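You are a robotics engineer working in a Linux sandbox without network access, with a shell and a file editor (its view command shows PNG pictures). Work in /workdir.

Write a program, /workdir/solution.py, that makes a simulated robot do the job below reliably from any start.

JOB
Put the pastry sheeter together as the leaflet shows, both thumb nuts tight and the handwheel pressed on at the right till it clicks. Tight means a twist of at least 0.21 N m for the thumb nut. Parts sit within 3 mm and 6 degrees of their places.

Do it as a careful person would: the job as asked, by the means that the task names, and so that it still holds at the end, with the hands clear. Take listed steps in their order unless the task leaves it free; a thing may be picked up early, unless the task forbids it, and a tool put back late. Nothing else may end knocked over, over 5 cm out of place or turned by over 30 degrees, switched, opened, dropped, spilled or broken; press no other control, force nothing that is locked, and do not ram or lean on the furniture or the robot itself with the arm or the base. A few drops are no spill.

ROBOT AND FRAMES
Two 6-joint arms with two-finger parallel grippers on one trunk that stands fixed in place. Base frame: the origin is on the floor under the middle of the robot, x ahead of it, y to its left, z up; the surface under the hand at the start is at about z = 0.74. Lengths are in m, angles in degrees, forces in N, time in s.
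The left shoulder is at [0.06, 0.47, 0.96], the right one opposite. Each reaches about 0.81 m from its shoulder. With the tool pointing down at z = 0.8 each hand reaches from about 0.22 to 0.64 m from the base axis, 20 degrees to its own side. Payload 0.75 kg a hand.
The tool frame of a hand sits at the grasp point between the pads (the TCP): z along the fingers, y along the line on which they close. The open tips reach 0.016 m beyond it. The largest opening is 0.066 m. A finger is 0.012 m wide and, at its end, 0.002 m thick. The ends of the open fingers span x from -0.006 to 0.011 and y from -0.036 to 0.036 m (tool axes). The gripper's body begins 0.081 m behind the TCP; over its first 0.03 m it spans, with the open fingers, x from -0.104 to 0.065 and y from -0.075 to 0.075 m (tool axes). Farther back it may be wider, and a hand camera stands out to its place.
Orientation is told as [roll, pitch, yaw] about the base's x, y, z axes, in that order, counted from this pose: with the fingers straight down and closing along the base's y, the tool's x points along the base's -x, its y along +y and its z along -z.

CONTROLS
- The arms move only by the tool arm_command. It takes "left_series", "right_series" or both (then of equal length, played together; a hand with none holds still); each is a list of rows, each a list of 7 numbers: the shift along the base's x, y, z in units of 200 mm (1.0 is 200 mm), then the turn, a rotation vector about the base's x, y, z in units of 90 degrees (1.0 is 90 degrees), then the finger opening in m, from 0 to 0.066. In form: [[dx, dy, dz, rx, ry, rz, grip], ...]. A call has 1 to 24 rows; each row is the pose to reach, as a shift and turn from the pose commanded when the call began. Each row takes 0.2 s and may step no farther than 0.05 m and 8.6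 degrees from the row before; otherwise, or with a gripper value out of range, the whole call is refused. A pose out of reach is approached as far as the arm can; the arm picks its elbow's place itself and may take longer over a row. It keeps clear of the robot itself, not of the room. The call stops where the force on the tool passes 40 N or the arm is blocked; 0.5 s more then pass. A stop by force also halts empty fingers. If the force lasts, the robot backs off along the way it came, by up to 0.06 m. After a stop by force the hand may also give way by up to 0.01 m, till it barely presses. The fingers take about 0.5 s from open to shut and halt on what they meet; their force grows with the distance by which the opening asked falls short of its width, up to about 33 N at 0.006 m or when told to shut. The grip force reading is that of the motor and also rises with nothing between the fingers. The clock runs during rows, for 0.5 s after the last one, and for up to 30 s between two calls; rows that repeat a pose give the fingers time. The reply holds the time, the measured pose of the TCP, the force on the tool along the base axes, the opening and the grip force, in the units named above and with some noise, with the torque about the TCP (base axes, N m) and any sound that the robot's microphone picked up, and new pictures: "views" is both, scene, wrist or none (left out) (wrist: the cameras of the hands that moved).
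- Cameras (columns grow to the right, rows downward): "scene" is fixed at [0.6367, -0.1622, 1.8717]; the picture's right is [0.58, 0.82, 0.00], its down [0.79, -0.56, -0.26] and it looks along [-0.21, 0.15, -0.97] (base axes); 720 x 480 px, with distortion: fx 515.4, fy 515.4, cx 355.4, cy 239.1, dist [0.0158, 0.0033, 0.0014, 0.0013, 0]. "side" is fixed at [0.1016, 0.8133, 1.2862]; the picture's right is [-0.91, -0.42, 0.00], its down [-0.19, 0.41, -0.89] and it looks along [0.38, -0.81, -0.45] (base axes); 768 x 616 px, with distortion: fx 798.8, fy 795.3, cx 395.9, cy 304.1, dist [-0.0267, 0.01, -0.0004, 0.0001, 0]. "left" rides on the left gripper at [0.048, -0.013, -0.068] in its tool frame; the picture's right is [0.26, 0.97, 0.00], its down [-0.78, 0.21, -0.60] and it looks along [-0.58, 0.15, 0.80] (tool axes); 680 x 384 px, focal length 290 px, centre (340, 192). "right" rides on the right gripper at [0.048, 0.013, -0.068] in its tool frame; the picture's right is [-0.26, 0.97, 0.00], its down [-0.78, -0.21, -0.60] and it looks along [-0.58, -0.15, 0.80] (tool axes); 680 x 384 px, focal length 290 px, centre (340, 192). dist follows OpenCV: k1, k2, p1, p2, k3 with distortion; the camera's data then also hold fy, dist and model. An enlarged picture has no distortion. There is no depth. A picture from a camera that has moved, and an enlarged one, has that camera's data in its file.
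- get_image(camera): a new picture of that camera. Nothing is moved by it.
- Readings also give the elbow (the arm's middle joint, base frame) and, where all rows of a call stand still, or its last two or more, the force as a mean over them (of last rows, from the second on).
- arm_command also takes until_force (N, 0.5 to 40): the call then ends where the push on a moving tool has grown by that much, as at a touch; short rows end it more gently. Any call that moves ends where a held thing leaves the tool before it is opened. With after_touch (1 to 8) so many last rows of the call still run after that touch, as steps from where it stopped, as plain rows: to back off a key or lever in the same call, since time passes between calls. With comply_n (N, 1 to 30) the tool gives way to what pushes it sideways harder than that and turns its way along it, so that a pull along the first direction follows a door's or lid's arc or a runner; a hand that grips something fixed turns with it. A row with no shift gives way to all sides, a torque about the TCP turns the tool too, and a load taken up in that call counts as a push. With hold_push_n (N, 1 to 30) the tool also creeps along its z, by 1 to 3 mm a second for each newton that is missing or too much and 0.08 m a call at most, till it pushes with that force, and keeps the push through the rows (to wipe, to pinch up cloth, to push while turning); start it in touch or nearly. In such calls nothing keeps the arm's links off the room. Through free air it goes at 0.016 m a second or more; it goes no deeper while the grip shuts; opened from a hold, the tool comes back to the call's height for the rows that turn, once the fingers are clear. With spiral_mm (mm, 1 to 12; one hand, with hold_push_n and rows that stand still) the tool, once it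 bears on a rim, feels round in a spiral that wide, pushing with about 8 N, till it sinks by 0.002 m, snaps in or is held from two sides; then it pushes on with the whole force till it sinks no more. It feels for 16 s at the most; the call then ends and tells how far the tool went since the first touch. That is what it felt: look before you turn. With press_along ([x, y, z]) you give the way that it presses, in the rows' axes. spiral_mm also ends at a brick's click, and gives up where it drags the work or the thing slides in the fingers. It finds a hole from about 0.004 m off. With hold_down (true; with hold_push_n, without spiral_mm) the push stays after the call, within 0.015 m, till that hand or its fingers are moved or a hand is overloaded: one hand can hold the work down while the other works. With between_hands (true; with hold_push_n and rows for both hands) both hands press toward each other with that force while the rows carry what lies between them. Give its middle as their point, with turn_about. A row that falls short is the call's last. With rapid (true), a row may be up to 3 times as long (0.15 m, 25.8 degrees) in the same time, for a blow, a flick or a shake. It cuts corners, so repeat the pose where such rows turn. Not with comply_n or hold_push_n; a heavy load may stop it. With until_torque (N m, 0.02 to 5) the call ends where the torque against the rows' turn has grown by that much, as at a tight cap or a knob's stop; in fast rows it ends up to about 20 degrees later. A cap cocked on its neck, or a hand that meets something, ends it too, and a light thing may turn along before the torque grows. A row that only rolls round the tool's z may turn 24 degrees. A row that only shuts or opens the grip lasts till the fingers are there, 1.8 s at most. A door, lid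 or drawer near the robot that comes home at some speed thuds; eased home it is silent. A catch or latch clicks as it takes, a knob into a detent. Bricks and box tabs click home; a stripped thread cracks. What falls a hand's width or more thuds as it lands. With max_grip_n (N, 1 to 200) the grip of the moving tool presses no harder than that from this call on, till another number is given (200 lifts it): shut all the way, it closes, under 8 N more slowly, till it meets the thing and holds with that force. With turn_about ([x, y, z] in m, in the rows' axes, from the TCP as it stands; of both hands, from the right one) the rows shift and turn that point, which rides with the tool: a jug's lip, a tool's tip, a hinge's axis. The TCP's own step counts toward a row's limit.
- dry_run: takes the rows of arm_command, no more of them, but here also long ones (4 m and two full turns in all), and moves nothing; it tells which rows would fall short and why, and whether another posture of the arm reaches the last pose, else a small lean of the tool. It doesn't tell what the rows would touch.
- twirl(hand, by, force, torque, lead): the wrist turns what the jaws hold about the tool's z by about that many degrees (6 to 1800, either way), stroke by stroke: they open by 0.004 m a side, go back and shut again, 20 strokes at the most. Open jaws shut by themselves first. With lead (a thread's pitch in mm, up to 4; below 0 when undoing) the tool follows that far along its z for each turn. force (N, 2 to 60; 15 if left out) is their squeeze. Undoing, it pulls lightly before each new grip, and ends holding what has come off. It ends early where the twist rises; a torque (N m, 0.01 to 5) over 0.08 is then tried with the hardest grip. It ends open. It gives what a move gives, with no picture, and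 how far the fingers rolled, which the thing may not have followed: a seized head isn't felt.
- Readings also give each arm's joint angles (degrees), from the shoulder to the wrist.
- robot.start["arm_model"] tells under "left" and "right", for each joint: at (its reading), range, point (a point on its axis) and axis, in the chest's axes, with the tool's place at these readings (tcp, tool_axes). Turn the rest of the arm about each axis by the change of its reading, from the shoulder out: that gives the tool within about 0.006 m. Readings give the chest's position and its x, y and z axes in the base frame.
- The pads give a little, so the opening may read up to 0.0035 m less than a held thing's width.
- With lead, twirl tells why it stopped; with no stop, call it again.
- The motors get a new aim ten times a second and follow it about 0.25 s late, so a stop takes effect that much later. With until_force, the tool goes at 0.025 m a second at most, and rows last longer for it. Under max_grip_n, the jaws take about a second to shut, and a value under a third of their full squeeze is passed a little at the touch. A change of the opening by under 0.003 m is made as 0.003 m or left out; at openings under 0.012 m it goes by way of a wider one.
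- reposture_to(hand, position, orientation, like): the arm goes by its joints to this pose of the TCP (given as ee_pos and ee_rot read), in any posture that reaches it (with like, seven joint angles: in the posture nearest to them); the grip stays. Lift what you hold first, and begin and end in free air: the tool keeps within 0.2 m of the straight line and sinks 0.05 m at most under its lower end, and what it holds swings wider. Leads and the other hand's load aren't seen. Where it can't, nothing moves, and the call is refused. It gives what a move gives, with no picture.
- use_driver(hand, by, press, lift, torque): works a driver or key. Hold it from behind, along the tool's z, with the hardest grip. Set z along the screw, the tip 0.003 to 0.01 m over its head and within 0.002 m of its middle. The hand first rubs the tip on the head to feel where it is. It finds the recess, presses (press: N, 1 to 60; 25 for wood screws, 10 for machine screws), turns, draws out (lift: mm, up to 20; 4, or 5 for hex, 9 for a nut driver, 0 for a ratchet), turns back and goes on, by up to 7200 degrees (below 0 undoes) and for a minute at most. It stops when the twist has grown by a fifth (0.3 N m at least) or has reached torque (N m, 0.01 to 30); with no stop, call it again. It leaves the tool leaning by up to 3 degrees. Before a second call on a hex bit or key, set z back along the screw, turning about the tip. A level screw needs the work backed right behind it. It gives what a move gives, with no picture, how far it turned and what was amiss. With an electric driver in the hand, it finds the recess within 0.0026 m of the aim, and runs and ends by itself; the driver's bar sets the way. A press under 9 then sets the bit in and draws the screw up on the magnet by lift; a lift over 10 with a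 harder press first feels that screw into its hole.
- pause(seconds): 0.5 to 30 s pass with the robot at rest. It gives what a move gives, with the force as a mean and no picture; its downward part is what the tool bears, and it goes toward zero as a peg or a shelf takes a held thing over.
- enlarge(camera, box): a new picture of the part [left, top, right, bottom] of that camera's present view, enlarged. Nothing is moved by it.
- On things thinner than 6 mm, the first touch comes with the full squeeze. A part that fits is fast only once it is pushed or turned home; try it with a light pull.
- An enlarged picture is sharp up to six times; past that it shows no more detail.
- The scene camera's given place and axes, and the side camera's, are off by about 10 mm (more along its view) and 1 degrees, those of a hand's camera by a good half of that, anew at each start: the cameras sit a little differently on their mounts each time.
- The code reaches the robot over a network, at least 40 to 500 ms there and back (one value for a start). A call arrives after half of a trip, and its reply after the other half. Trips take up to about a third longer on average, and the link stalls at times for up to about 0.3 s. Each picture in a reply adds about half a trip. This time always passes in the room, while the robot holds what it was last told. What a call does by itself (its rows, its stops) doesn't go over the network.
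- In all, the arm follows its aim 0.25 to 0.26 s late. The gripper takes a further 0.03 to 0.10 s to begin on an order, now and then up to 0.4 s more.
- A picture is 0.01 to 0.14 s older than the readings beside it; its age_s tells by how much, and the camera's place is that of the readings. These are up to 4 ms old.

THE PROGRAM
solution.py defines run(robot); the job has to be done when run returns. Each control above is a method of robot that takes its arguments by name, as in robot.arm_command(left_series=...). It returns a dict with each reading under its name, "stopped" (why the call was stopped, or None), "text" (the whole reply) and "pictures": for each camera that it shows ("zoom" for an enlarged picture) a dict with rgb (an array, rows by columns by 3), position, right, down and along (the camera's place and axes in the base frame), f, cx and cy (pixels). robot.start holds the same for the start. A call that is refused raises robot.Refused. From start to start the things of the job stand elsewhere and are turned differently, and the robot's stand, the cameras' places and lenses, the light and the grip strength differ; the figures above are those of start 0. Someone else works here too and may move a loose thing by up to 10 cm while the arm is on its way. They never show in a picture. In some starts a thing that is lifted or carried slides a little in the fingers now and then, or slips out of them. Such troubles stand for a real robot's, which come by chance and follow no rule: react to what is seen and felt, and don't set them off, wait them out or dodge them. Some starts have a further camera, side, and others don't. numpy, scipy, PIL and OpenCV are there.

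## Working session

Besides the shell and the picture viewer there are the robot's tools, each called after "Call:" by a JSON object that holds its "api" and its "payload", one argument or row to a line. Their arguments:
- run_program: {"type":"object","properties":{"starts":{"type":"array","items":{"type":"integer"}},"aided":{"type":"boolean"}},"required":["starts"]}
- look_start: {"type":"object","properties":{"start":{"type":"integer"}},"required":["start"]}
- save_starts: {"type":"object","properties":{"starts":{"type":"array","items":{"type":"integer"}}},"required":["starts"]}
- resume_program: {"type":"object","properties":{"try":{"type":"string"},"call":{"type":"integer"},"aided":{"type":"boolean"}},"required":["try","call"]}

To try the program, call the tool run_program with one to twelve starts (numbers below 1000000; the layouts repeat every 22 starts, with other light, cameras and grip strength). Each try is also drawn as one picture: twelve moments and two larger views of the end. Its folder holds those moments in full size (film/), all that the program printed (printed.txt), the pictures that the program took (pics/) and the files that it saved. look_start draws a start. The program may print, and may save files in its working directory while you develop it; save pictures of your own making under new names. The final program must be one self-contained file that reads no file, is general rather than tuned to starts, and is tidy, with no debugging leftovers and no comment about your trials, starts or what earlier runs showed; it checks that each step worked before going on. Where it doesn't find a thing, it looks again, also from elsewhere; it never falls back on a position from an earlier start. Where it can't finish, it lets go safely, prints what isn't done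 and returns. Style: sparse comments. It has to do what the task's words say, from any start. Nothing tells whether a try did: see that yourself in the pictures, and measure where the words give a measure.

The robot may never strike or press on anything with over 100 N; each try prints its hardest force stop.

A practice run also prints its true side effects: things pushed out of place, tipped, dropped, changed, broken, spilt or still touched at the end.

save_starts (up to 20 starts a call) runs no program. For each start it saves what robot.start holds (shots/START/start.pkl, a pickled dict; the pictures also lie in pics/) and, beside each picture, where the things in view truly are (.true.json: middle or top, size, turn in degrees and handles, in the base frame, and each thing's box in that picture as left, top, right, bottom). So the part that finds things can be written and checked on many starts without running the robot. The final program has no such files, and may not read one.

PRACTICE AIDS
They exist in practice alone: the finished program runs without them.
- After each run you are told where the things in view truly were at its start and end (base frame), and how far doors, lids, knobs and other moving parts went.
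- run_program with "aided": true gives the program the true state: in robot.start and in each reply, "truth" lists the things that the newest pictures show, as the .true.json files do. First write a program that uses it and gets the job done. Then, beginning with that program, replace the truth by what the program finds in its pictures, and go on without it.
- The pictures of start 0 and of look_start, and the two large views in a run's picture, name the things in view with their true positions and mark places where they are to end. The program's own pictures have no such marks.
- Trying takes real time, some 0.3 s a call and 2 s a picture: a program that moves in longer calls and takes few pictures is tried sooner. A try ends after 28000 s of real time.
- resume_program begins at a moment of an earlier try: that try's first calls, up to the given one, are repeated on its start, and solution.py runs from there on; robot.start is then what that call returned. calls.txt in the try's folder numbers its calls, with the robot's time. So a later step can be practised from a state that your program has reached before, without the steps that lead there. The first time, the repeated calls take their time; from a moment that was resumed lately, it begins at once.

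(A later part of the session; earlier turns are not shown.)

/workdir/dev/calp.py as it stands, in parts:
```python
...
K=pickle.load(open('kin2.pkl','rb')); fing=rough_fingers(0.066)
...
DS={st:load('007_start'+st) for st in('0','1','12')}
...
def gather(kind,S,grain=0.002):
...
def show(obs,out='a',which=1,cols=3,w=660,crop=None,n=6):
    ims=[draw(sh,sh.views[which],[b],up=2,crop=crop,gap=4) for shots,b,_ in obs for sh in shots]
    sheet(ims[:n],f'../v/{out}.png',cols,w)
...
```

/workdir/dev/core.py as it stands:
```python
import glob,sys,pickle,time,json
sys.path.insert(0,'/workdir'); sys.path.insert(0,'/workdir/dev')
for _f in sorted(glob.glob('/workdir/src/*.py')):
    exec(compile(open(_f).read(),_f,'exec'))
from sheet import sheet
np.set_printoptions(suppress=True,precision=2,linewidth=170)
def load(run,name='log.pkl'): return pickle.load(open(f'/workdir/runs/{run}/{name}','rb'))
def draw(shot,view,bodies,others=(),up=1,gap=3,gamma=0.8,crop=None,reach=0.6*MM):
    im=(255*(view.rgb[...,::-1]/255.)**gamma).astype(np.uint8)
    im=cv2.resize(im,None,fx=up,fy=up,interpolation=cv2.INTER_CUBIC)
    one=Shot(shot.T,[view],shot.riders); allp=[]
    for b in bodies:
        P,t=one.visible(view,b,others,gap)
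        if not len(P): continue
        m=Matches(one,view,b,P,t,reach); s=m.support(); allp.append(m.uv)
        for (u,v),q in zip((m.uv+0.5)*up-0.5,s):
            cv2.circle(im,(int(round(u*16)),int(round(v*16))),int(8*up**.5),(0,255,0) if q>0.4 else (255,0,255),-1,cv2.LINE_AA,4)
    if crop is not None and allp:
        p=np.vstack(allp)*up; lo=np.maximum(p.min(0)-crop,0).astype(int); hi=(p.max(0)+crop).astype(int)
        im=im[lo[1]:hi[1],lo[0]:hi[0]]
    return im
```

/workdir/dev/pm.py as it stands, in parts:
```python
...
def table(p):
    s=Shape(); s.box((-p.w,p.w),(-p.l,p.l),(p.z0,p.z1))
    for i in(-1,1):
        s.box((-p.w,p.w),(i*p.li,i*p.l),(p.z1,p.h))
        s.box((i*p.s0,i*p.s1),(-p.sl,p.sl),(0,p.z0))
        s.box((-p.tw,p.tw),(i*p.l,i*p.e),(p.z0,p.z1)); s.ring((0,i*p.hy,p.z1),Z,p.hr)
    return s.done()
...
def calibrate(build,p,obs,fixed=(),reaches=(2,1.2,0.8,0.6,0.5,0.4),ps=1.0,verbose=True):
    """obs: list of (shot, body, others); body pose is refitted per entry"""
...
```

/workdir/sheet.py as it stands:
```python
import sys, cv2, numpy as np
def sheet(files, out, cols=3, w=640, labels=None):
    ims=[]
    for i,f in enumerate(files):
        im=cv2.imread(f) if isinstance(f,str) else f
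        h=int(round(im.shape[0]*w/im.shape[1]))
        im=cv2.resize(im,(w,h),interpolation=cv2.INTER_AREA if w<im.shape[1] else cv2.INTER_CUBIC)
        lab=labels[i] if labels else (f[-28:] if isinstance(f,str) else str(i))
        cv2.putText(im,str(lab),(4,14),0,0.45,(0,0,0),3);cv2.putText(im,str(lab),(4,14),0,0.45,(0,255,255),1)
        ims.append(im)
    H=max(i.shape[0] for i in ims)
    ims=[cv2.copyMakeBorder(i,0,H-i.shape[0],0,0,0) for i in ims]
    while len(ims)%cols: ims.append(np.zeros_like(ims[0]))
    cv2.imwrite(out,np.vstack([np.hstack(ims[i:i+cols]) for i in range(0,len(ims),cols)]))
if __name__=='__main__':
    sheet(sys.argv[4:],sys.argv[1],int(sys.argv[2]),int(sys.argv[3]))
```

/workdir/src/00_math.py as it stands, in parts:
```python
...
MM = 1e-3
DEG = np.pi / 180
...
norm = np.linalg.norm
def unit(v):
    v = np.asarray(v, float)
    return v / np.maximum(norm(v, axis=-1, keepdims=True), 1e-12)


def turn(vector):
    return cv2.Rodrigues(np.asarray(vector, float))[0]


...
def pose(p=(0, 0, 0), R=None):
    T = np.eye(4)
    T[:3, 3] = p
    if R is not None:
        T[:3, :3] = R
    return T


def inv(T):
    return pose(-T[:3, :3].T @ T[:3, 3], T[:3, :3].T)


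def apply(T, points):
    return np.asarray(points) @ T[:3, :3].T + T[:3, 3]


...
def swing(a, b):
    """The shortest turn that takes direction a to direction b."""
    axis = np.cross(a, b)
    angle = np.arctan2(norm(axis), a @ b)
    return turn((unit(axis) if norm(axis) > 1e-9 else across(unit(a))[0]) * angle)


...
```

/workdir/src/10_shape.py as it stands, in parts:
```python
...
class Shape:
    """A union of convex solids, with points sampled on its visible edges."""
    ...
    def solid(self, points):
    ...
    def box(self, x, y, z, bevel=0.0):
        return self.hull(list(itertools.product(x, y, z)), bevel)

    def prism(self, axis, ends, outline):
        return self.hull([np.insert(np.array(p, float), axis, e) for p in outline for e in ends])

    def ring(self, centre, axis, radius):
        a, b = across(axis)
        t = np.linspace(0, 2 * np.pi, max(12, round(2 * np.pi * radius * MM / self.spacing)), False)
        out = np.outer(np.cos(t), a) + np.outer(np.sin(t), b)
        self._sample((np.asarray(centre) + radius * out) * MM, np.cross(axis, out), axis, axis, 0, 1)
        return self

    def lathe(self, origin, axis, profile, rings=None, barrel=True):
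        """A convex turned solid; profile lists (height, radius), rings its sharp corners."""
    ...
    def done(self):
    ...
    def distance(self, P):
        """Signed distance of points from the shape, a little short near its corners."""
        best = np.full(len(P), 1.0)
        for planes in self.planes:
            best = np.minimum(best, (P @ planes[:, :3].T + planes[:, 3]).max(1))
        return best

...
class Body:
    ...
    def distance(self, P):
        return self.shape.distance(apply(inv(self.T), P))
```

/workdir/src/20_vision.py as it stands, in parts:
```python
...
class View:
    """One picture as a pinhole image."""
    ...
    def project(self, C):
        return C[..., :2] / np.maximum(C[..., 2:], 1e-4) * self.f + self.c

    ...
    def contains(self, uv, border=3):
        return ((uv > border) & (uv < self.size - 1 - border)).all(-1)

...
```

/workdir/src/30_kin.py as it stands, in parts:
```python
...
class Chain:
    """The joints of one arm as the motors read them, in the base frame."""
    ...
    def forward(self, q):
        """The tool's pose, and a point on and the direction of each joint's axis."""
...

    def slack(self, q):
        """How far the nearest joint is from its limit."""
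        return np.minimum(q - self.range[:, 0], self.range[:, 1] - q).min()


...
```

View /workdir/v/a.png

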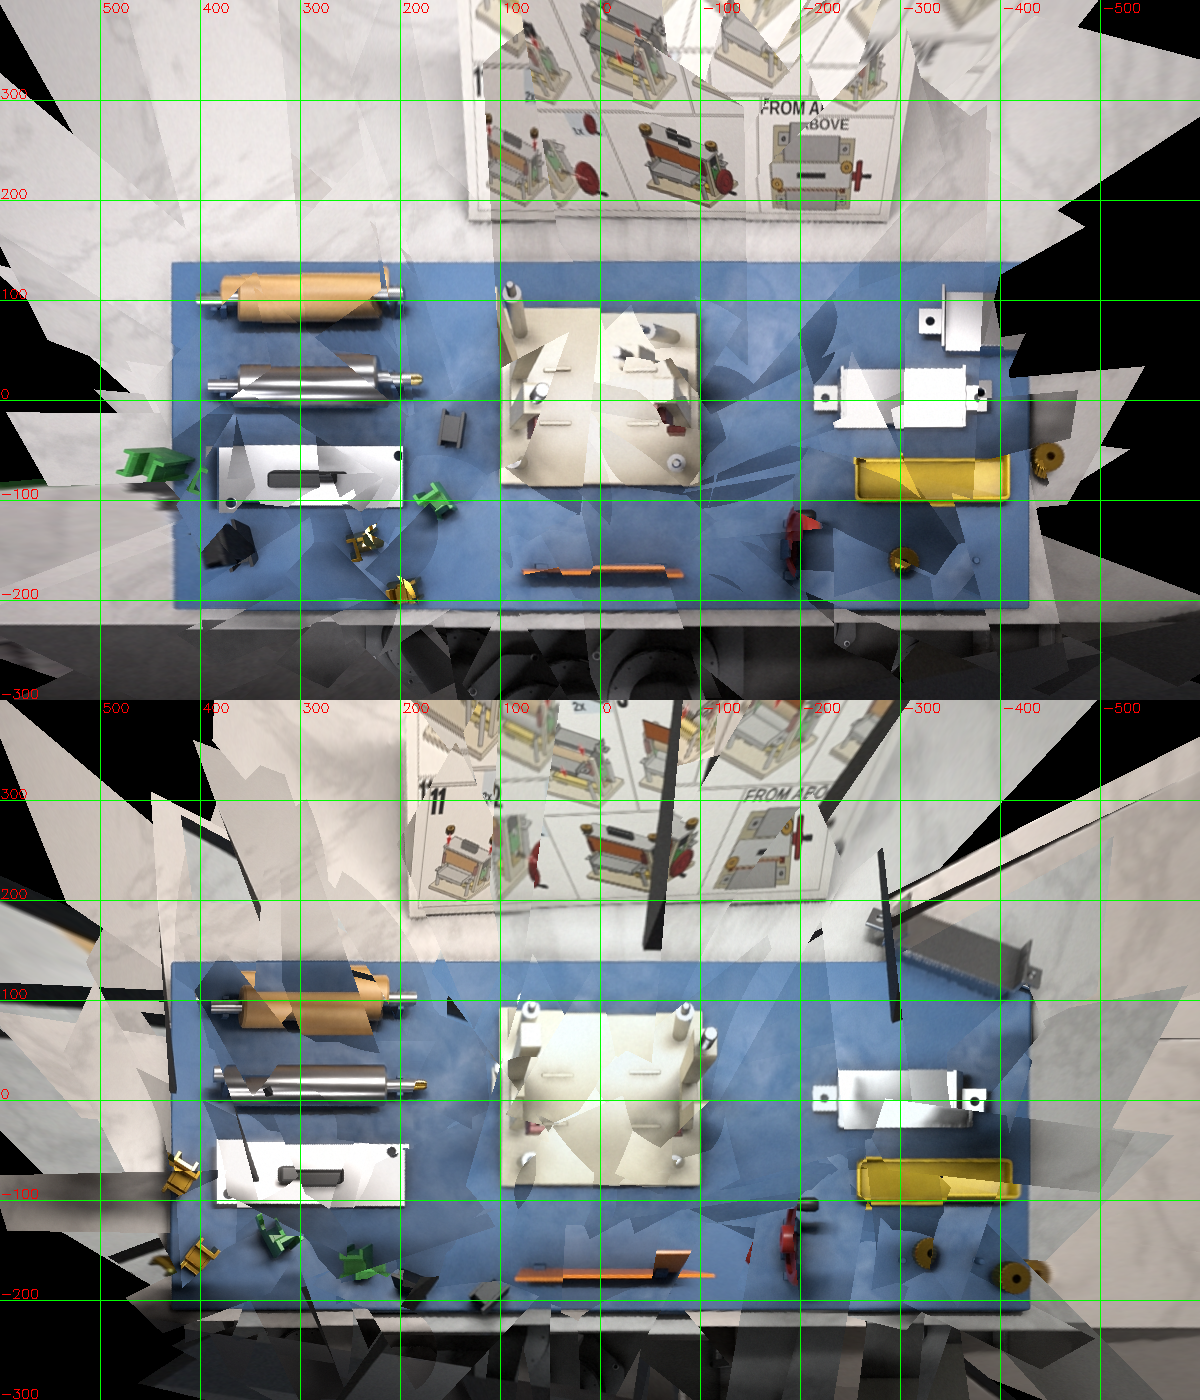

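```bash
cd /workdir/dev
cat > z2.py <<'E'
from calp import *
def best(points,tags,k=1,n=3,half=(100,70),g=0.8,need=None):
    c=[]
    for st in('0','12','1'):
      for i,e in enumerate(DS[st]['log']):
        T=K[st,e['side']]['cams'][i]
        for k in(0,1):
          v=View(e['pics'][k])
          for p in points:
            C=apply(inv(T),(np.array(p)-[0,0,3])*MM); uv=v.project(C)
            if C[2]>0 and v.contains(uv,50) and (k==1 or uv[1]<110) and (need is None or need(T)): c.append((v.f/C[2],st,i,k,uv))
    c.sort(key=lambda x:-x[0]); ims=[]
    for s,st,i,k,uv in c[:n]:
        h=int(s*half[0]*MM/4); u,v=uv.astype(int); im=DS[st]['log'][i]['pics'][k]['rgb'][max(v-h*2//3,0):v+h*2//3,max(u-h,0):u+h,::-1]/255.
        ims.append((255*(im/im.max())**g).astype(np.uint8))
    return ims
ims=best([(-36,78,124),(-36,-78,124)],None,n=6,half=(75,))+best([(-170,55,5),(-170,-55,5)],None,n=1,half=(160,))+best([(10,370,15),(90,370,15)],None,n=1,half=(160,))+best([(10,185,22)],None,n=1,half=(120,))
sheet(ims,'../v/a.png',3,520)
E
python3 z2.py
cat > c2.py <<'E'
from calp import *
def pan(p):
    s=Shape()
    s.solid(list(itertools.product((-p.wi,p.wi),(-p.li,p.li),(0,2))))
    for i in(-1,1):
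        s.box((i*p.wi,i*p.w),(-71.5,71.5),(0,p.h),p.b); s.box((-19,19),(i*p.li,i*p.l),(0,p.h),p.b)
    return s.done()
p=NS(w=22.5,l=75,wi=19.8,li=72.3,h=16,b=1.2); obs=gather('pan',pan(p)); calibrate(pan,p,obs,fixed=['h'],reaches=(1,0.8,0.6,0.5,0.4),ps=0.3); o1=obs[2:3]
p=NS(w=28,l=66,z0=10,z1=13,li=63.5,h=23,s0=24.5,s1=27,sl=60.5,tw=12,e=89,hy=78,hr=4.3); obs=gather('table',table(p)); calibrate(table,p,obs,reaches=(1,0.8,0.6,0.5,0.4),ps=0.2)
show(o1+obs[2:3],'b')
E
OMP_NUM_THREADS=1 python3 c2.py
```

```text
0 pan 0.77 [  1.34 -13.14  -3.63] [-0.04 -0.47  0.43] z -3.6298054536590114
1 pan 0.84 [ 7.81 -6.87 -2.92] [-0.18 -0.55  0.12] z -2.918418581788944
12 pan 0.73 [13.55 -0.33 -2.24] [ 0.05 -0.4   0.39] z -2.2394183318520566
w=22.41, l=74.78, wi=19.83, li=72.37, b=0.20 
 scores [0.76 0.84 0.75]
0 table 0.74 [  0.1  -12.02  -3.87] [-0.25  0.35  0.45] z -4.370198893288375
1 table 0.64 [ 7.42 -6.23 -2.96] [-0.31 -0.5   0.1 ] z -3.4645167126921437
12 table 0.71 [12.62  0.93 -3.23] [-0.33  0.81  0.31] z -3.7326514307049936
w=27.80, l=65.79, z0=10.36, z1=12.50, li=63.22, h=23.12, s0=24.59?, s1=27.10?, sl=60.41?, tw=11.69, e=88.54, hy=77.93, hr=4.30 
 scores [0.81 0.69 0.78]
```

View /workdir/v/a.png

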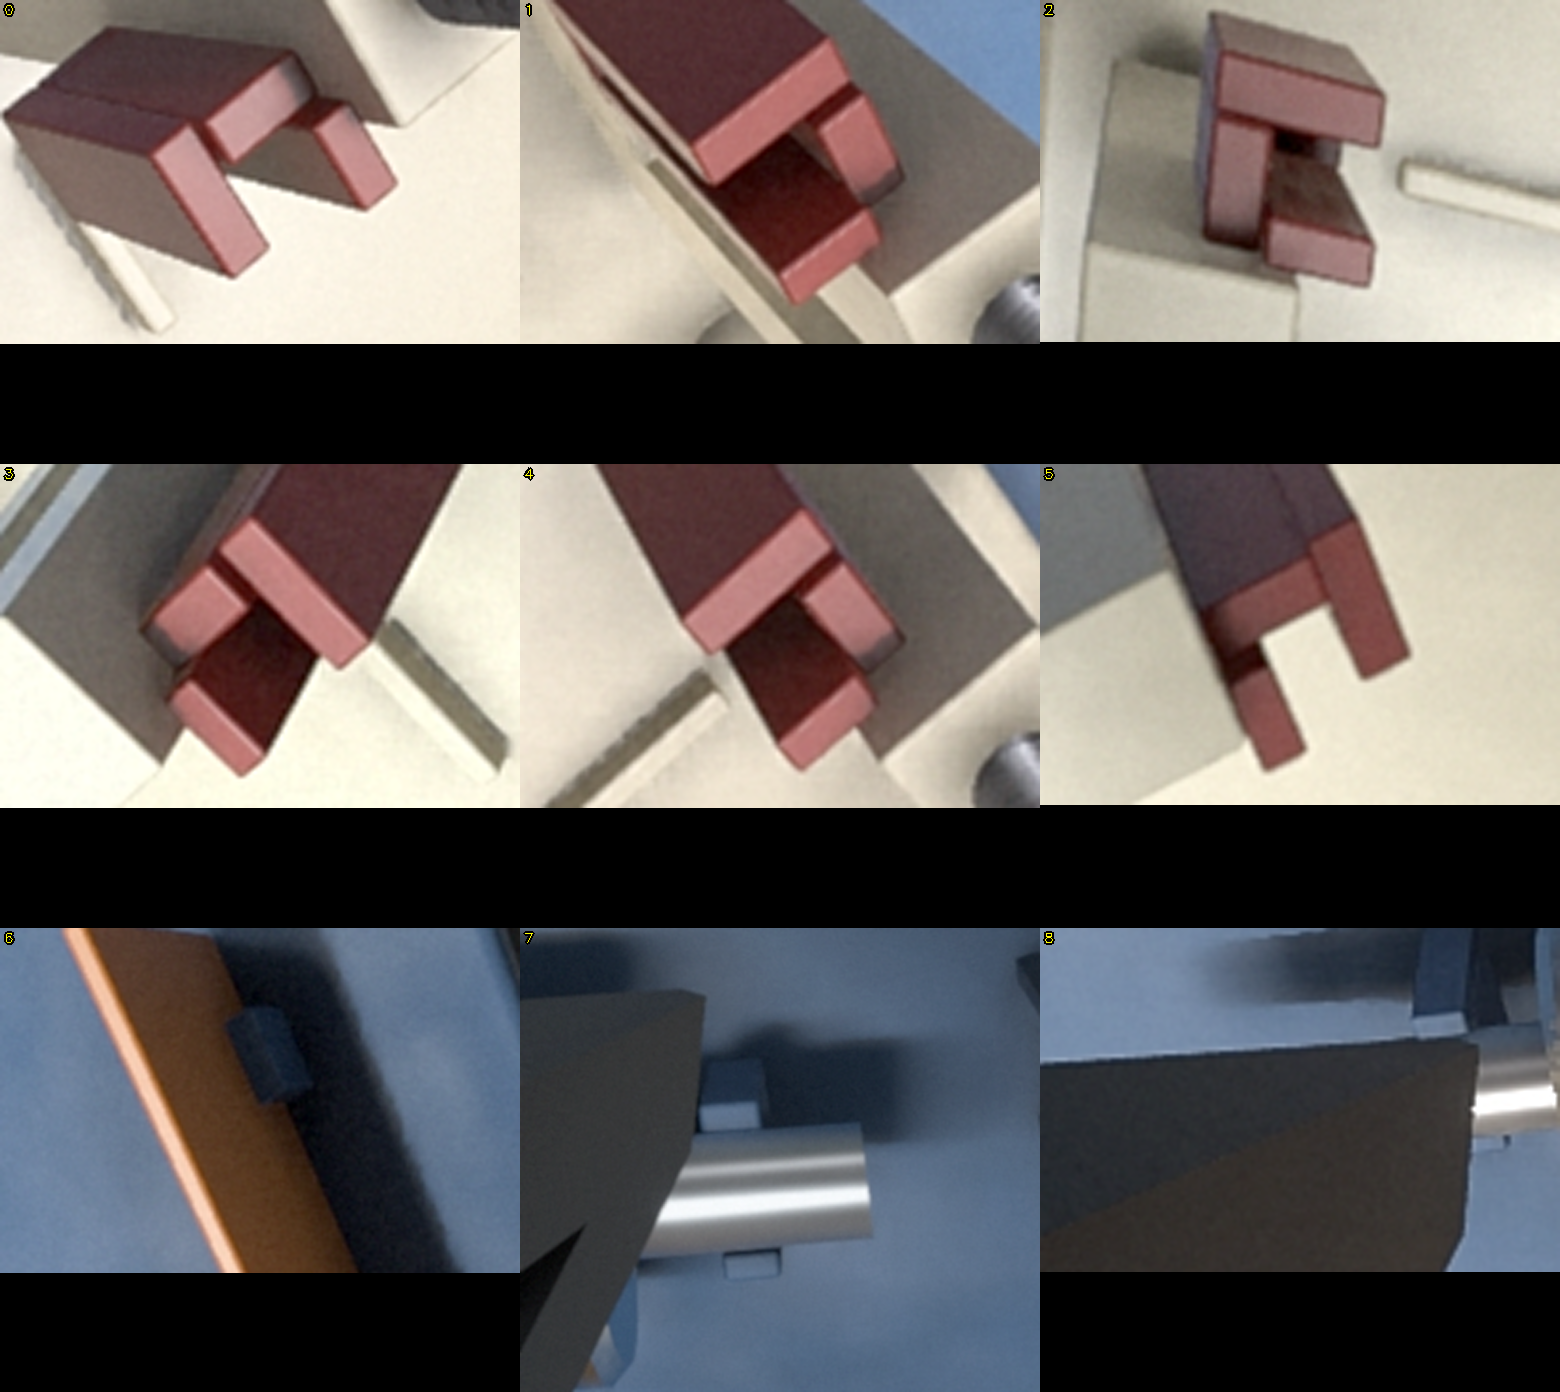

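View /workdir/v/b.png

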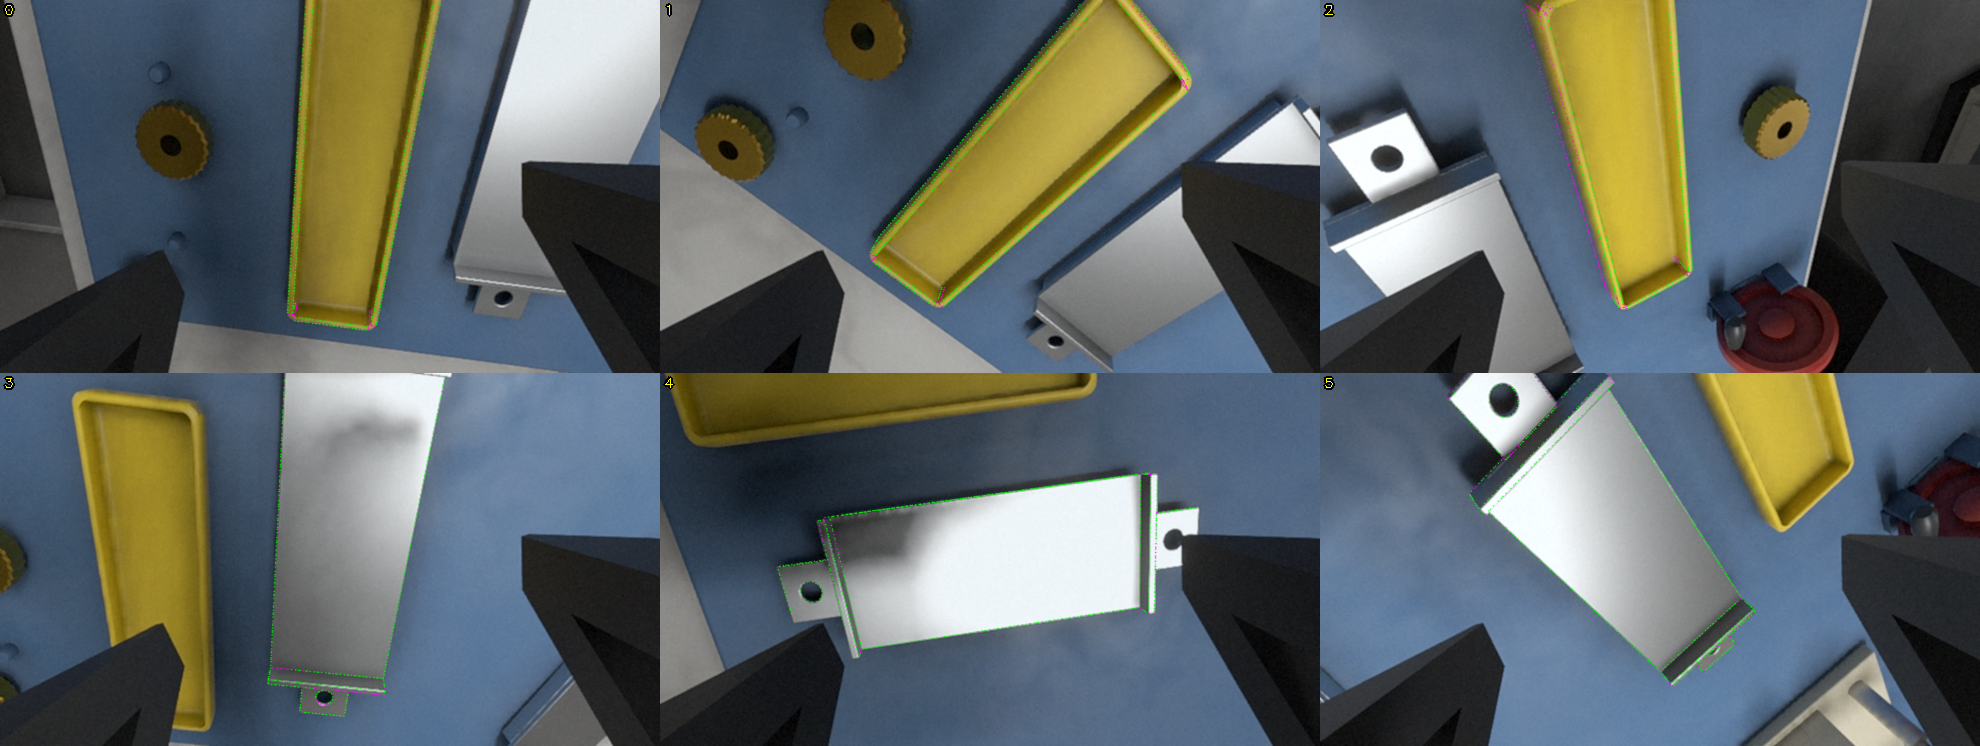

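```bash
cd /workdir && df -h . | tail -1 && cat > src/40_parts.py <<'E'
# ---------------------------------------------------------------- the kit

SIDES = (-1, 1)
BENCH = -15 * MM
MAT_X, MAT_Y = (-207, 138), (-428, 428)


def at(x, y, z, R=None):
    return pose(np.array([x, y, z]) * MM, R)


def spins(axis, count):
    return [pose(R=turn(axis * 2 * np.pi * k / count)) for k in range(count)]


def frame_shape():
    s = Shape().box((-85, 85), (-100, 100), (3, 15), 1.7)
    for i, j in itertools.product(SIDES, SIDES):
        s.lathe((62 * i, 78 * j, 0), Z, [(15, 7), (75.1, 7)])
        s.lathe((62 * i, 78 * j, 0), Z, [(75.1, 3.5), (84, 3.5), (87, 1.2)], rings=[0])
        s.prism(1, (78.1 * j, 91.9 * j), [(12.1 * i, 15), (29.9 * i, 15), (29.9 * i, 134.9),
                                          (13.8 * i, 134.9), (12.1 * i, 131.7)])
        s.box((23.8 * i, 27.1 * i), (30.2 * j, 59.8 * j), (15, 20.7))
    for j in SIDES:
        s.box((-12.1, 12.1), (78.1 * j, 91.9 * j), (15, 40))
        s.lathe((-21 * j, 85 * j, 0), Z, [(134.9, 3.85), (153.6, 3.85), (155.1, 2.9)], rings=[0, 2])
        s.box((-33.4, -29.9), (73.1 * j, 80.5 * j), (90, 130))
        s.box((-42.3, -38.4), (73.1 * j, 84.4 * j), (90, 124))
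        s.box((-38.4, -29.9), (80.5 * j, 84.4 * j), (90, 126))
        s.box((-38.4, -33.4), (73.1 * j, 80.5 * j), (90, 94))
    return s.done()


def holder_shape():
    s = Shape()
    for i, j in itertools.product(SIDES, SIDES):
        for x in (10, 90):
            s.solid(list(itertools.product((x + 6.5 * i, x + 10.5 * i), (287 + 83 * j, 293 + 83 * j), (0, 26))))
        s.solid(list(itertools.product((-170 + 2 * i, -170 + 6 * i), (55 * j - 6, 55 * j + 6), (0, 13))))
        s.solid(list(itertools.product((-168, -127), (-190 + 8 * j, -190 + 12 * j), (0, 15))))
        s.solid(list(itertools.product((-147.5 + 24 * i, -147.5 + 34 * i), (-198, -182), (0, 10))))
    for y in (-300, -375):
        s.solid(list(itertools.product((-163, -157), (y - 3, y + 3), (0, 9))))
    s.solid(list(itertools.product((-100, -49), (205, 375), (0, 7.5))))
    return s.done()


def block_shape(height, notch=None):
    s = Shape(0.35)
    solid = notch or height
    for ends, w in (((-10.35, -7.5), 16.95), ((-7.5, 7.5), 11.5), ((7.5, 10.35), 16.95)):
        s.prism(1, ends, [(x * i, z) for i in SIDES for x, z in ((w - 1.7, 0), (w, 2.3), (w, solid))])
        for i in SIDES if notch else ():
            s.prism(1, ends, [(6.5 * i, notch), (w * i, notch), (w * i, height),
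                              (8.35 * i, height), (6.5 * i, height - 3.1)])
    return s.done()


def roller_shape(spline):
    s = Shape().lathe((0, 0, 0), Y, [(-73.4, 16.8), (-71.5, 19), (71.5, 19), (73.4, 16.8)])
    for j in SIDES:
        s.lathe((0, 0, 0), Y * j, [(73.4, 5.95), (99.9, 5.95)])
    if spline:
        s.lathe((0, 0, 0), -Y, [(99.9, 4.2), (112, 4.2), (116, 2.5)], rings=[2])
    return s.done()


def table_shape():
    s = Shape().box((-27.9, 27.9), (-65.9, 65.9), (10, 12.5))
    for i in SIDES:
        s.box((-27.9, 27.9), (63.4 * i, 65.9 * i), (12.5, 23))
        s.box((24.6 * i, 27 * i), (-60.4, 60.4), (0, 10))
        s.box((-11.8, 11.8), (65.9 * i, 88.8 * i), (10, 12.5)).ring((0, 78 * i, 12.5), Z, 4.3)
    return s.done()


def pan_shape():
    s = Shape()
    s.solid(list(itertools.product((-19.8, 19.8), (-72.4, 72.4), (0, 2))))
    for i in SIDES:
        s.box((19.8 * i, 22.4 * i), (-71.5, 71.5), (0, 16), 0.2)
        s.box((-19, 19), (72.4 * i, 74.8 * i), (0, 16), 0.2)
    return s.done()


def bridge_shape():
    s = Shape().box((-30, 30), (-96, 96), (0, 5.8)).box((-7, 7), (-34.8, 34.8), (5.8, 27.7), 2.8)
    return s.ring((-21, 85, 5.8), Z, 4.55).ring((21, -85, 5.8), Z, 4.55).done()


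def nut_shape():
    s = Shape(0.35).lathe((0, 0, 0), Z, [(0, 8), (6, 8)])
    s.lathe((0, 0, 0), Z, [(6, 13.9), (6.6, 14.4), (17.4, 14.4), (18, 13.9)], rings=[0, 3])
    return s.ring((0, 0, 18), Z, 4.25).ring((0, 0, 0), Z, 4.8).done()


def wheel_shape():
    s = Shape().lathe((0, 0, 0), Y, [(-7, 35), (-4, 38), (4, 38), (7, 35)])
    s.lathe((0, 0, 0), Y, [(7, 11), (15, 11)], rings=[1])
    s.lathe((31, 0, 0), Y, [(-32, 3.7), (-28, 5.8), (-20, 5.8), (-7, 3.5)], rings=[0])
    s.ring((0, 7, 0), Y, 29).ring((0, -7, 0), Y, 29).ring((0, -7.1, 0), Y, 11)
    return s.ring((0, 15, 0), Y, 5.95).done()


FRAME = Body(frame_shape(), pose(), 'frame')
MAT = Body(Shape(2).box(MAT_X, MAT_Y, (-15, 0), 2).done(), pose(), 'mat')
HOLDERS = Body(holder_shape(), pose(), 'holders', 1.5 * MM)


class Kind:
    """A kind of part. twins leave it looking the same; downs are the ways it can lie."""

    def __init__(self, name, colour, shape, twins, downs, holder=None, squeeze=200):
        self.name, self.colour, self.shape, self.twins = name, colour, shape, np.array(twins)
        self.holder, self.squeeze = holder, squeeze
        self.skin = skin(shape.corners, 2.5 * MM)
        self.rests = []
        for down in downs:
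            R = swing(unit(down), -Z)
            low = (shape.vertices @ R.T)[:, 2].min()
            self.rests.append(pose(-R @ shape.centre * [1, 1, 0] - low * Z, R))
        self.grasps = []

    def pinch(self, closing, width, points, tilts, depth=0.0, cost=0.0, down=-Z):
        """Adds grasps whose fingertips reach depth past one of the points."""
        for point, tilt, flip in itertools.product(points, tilts, SIDES):
            y, z = closing * flip, turn(closing * tilt * DEG) @ down
            x = np.cross(y, z)
            T = at(*(np.array(point) + (depth - 16) * z - 3 * x), np.column_stack([x, y, z]))
            if self.shape.distance(apply(T, hand_points((width + 5) * MM))).min() > 0.8 * MM:
                lever = norm(np.array(point) * MM - self.shape.centre)
                self.grasps.append(Grasp(T, width * MM, cost + 15 * lever))
        return self


class Grasp:
    def __init__(self, T, width, cost):
        self.T, self.width, self.cost = T, width, cost


def make_kinds():
    around, leaning, halves = range(-180, 180, 15), range(-60, 61, 15), spins(Z, 2)
    kinds = []
    for name, colour, height, notch, levels in (('lower bearing', 'brass', 26.7, 14.3, (9,)),
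                                                ('gap block', 'green', 41, 28.5, (13, 22)),
                                                ('top block', 'black', 26.8, None, (11, 17))):
        block = Kind(name, colour, block_shape(height, notch), halves, (-Z, Y, X, Z))
        block.pinch(Y, 20.7, [(x, 0, z) for x in (-5, 0, 5) for z in levels], around)
        kinds.append(block.pinch(X, 33, [(0, 0, (notch or height) * 0.55)], around, 5, cost=0.5))
    steel = Kind('steel roller', 'steel', roller_shape(True), spins(Y, 24), [-Z], at(10, 290, 22.6))
    wood = Kind('wooden roller', 'wood', roller_shape(False),
                [a @ b for a in spins(Y, 24) for b in halves], [-Z], at(90, 290, 22.6))
    for roller, ahead in ((steel, 12), (wood, 25)):
        kinds.append(roller.pinch(X, 37, [(0, y, 0) for y in (-ahead, 0, ahead)], leaning, 8))
    table = Kind('dough table', 'steel', table_shape(), halves, (-Z, Z, X))
    table.pinch(X, 55.5, [(0, y, 8) for y in (0, -20, -40)], around, 2)
    for tilt in range(-60, 61, 10):
        table.pinch(Y, 2.5, [(x, -64.65, 14 + 5.2 * abs(np.sin(tilt * DEG))) for x in (-20, 0, 20)],
                    [tilt], cost=1)
    table.pinch(X, 23.6, [(0, -77, 11.2)], range(20, 66, 5), 3.5, cost=2)
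    pan = Kind('flour pan', 'yellow', pan_shape(), halves, (-Z, Z, X), squeeze=15)
    pan.pinch(X, 44.8, [(0, y, 9) for y in (0, -15, -30, -45)], around, 2.5)
    pan.pinch(X, 2.6, [(21.1, y, 8) for y in (-30, 0, 30)], leaning, cost=1)
    guard = Kind('finger guard', 'orange', Shape().box((-1.55, 1.55), (-79.6, 79.6), (-22.5, 22.5), 0.5).done(),
                 [a @ b for a in spins(Y, 2) for b in halves], [X], at(-170, 0, 22.5))
    guard.pinch(X, 3.1, [(0, y, z) for y in (0, -25) for z in (4, 10)], leaning)
    bridge = Kind('bridge plate', 'steel', bridge_shape(), halves, [-Z], at(-74.5, 290, 8.5))
    bridge.pinch(X, 14, [(0, y, 13) for y in (0, -14)], leaning)
    nut = Kind('thumb nut', 'brass', nut_shape(), spins(Z, 24), (-Z, X, Z))
    nut.pinch(Y, 28.5, [(0, 0, 12)], range(-180, 180, 10), 3.5)
    wheel = Kind('handwheel', 'red', wheel_shape(), [pose()], [(0, 1, -0.33), (-0.38, -1, 0)],
                 at(-147.6, -190, 38.2))
    for tilt in around:
        wheel.pinch(Y, 14, [turn(Y * tilt * DEG) @ Z * 31], [tilt], 2)
    return {kind.name: kind for kind in kinds + [table, pan, guard, bridge, nut, wheel]}


class Seat:
    """A place in the sheeter. A part first meets its guides entry above it and may slide the last drop."""

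    def __init__(self, kind, label, T, entry, drop=0.0, way=-Z):
        self.kind, self.label, self.T = kind, label, T
        self.entry, self.drop, self.way = entry * MM, drop * MM, way


def make_seats(kinds):
    def pair(name, z, entry, drop):
        return [Seat(kinds[name], f'{side} {name}', at(0, 85 * j, z), entry, drop)
                for side, j in (('left', 1), ('right', -1))]

    def single(name, T, *rest):
        return Seat(kinds[name], name, T, *rest)

    return [single('flour pan', at(0, 0, 15), 6),
            *pair('lower bearing', 40, 95, 18),
            single('steel roller', at(0, 0, 60.3), 25, 6),
            *pair('gap block', 66.7, 68, 18),
            single('wooden roller', at(0, 0, 101.2), 25, 6),
            *pair('top block', 107.7, 27, 12),
            Seat(kinds['dough table'], 'back dough table', at(62, 0, 65.1), 12, 6),
            Seat(kinds['dough table'], 'front dough table', at(-62, 0, 65.1), 12, 6),
            single('finger guard', at(-35.9, 0, 116.5), 36, 12),
            single('bridge plate', at(0, 0, 135), 20, 6),
            Seat(kinds['thumb nut'], 'left thumb nut', at(-21, 85, 140.8), 14.3),
            Seat(kinds['thumb nut'], 'right thumb nut', at(21, -85, 140.8), 14.3),
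            single('handwheel', at(0, -115, 60.3), 16, 9, Y)]


E
cat > src/35_hand.py <<'E'
# ---------------------------------------------------------------- the gripper's shape

WIDE = 0.066
TIP = np.array([3, 0, 15]) * MM
FINGER = [(16, -2.2, 8.2, 0, 1.5), (-34, -21.5, 21, 5.3, 24.3), (-47, -26.5, 27, 6.6, 27.8),
          (-58, -28, 27.5, 7.8, 27.8), (-74, -19.5, 19.5, 8, 27.8)]


def skin(solids, spacing):
    """Points spread over the surfaces of convex solids."""
    points = []
    for corners in solids:
        for a, b, c in corners[ConvexHull(corners).simplices]:
            n = int(max(norm(b - a), norm(c - a), norm(c - b)) / spacing * 1.5) + 1
            i, j = np.nonzero(np.add.outer(np.arange(n + 1), np.arange(n + 1)) <= n)
            points.append(a + np.outer(i / n, b - a) + np.outer(j / n, c - a))
    points = np.vstack(list(solids) + points)
    return points[np.sort(np.unique(np.round(points / spacing), axis=0, return_index=True)[1])]


def finger_corners(sections):
    return np.array([(x, y, z) for z, x0, x1, y0, y1 in sections for x in (x0, x1) for y in (y0, y1)]) * MM


def palm_points():
    def slab(outline, half):
        return np.array([(x, y, z) for x, z in outline for y in (-half, half)]) * MM

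    return skin([slab([(-21, -74), (21, -74), (29, -92), (20, -103), (-21, -103)], 76),
                 slab([(-104, -95), (-120, -123), (-79, -141), (-66, -114)], 22),
                 slab([(-42, -87), (-70, -114), (-70, -135), (15, -135), (15, -87)], 18),
                 slab([(20, -85), (48, -71), (61, -83), (52, -93), (20, -93)], 25),
                 slab([(-40, -135), (40, -135), (40, -215), (-40, -215)], 32)], 7 * MM)


FINGER_POINTS = np.vstack([skin([finger_corners(FINGER[:2])], 2.8 * MM),
                           skin([finger_corners(FINGER[1:])], 6 * MM)])
PALM_POINTS = palm_points()


def hand_points(opening):
    finger = FINGER_POINTS + Y * opening / 2
    return np.vstack([finger, finger * [1, -1, 1], PALM_POINTS])


def finger_shape(opening):
    s = Shape()
    corners = (finger_corners(FINGER) + Y * opening / 2) / MM
    s.solid(corners)
    s.solid(corners * [1, -1, 1])
    return s.done()


E
python3 - <<'E'
s=open('/workdir/src/30_kin.py').read()
s=s.replace('''    def slack(self, q):
        """How far the nearest joint is from its limit."""
        return np.minimum(q - self.range[:, 0], self.range[:, 1] - q).min()
''','''    def postures(self, poses):
        """Elbow-up joint angles for many poses at once, with the elbow's bend; 0 is out of reach."""
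        upright, points, axes = self.forward(np.zeros(6))
        signs = np.sign(axes[np.arange(6), [2, 1, 1, 2, 1, 2]])
        upper, fore = points[2] - points[1], norm(points[4] - points[2])
        R = poses[:, :3, :3] @ upright[:3, :3].T
        wrist = poses[:, :3, 3] - R @ (upright[:3, 3] - points[4]) - points[1]
        heading = np.arctan2(wrist[:, 1], wrist[:, 0])
        bend = np.arccos(np.clip(((wrist ** 2).sum(1) - upper @ upper - fore ** 2) / (2 * norm(upper) * fore), -1, 1))
        slope = (np.arctan2(norm(wrist[:, :2], axis=1), wrist[:, 2])
                 - np.arctan2(fore * np.sin(bend), norm(upper) + fore * np.cos(bend)))
        crook = np.arctan2(upper[0], upper[2])
        W = Rotation.from_euler('ZY', np.c_[heading, slope + bend]).as_matrix().transpose(0, 2, 1) @ R
        return signs * np.c_[heading, slope - crook, bend + crook, np.arctan2(W[:, 1, 2], W[:, 0, 2]),
                             np.arccos(np.clip(W[:, 2, 2], -1, 1)), np.arctan2(W[:, 2, 1], -W[:, 2, 0])], bend

    def slack(self, q):
        """How far the nearest joint is from its limit."""
        return np.minimum(q - self.range[:, 0], self.range[:, 1] - q).min(-1)
''')
open('/workdir/src/30_kin.py','w').write(s)
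E
cd dev; python3 - <<'E'
from core import *
t=time.time(); K=make_kinds(); print(time.time()-t,len(FINGER_POINTS),len(PALM_POINTS))
for k in K.values(): print(k.name,len(k.grasps),len(k.twins),len(k.skin))
st=pickle.load(open('../shots/0/start.pkl','rb'))
for s in('left','right'):
    ch=Chain(st,s); print(ch.forward(np.zeros(6))[2].round(2).tolist(), ch.range.T/DEG)
    q=np.array([[.5,.3,1.2,.4,1.,-2.],[.9,.6,.6,-.8,.5,1.]]); T=np.array([ch.forward(x)[0] for x in q]); print((ch.postures(T)[0]-q)/DEG)
E
```

```text
/dev/vda        252G  2.7G   79G   4% /
4.689324855804443 883 1906
lower bearing 192 2 882
gap block 336 2 1232
top block 336 2 922
steel roller 48 24 4293
wooden roller 48 48 4200
dough table 226 2 4030
flour pan 218 2 3810
finger guard 70 4 2634
bridge plate 36 2 4797
thumb nut 72 24 495
handwheel 42 1 2296
[[0.0, 0.0, -1.0], [-0.0, 1.0, 0.0], [-0.0, 1.0, 0.0], [0.0, 0.0, -1.0], [0.0, 1.0, 0.0], [0.0, 0.0, -1.0]] [[-175. -104.    2. -175. -105. -175.]
 [ 175.   70.  178.  175.  126.  175.]]
[[ 0.01 -0.01  0.01  0.   -0.01  0.01]
 [-0.01 -0.01  0.01  0.02  0.   -0.01]]
[[0.0, 0.0, 1.0], [-0.0, 1.0, 0.0], [-0.0, 1.0, -0.0], [0.0, -0.0, 1.0], [0.0, 1.0, 0.0], [-0.0, -0.0, 1.0]] [[-175. -104.    2. -175. -105. -175.]
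 [ 175.   70.  178.  175.  126.  175.]]
[[-0.01  0.03 -0.06 -0.01  0.04  0.01]
 [ 0.01 -0.    0.01 -0.01 -0.01  0.01]]
```

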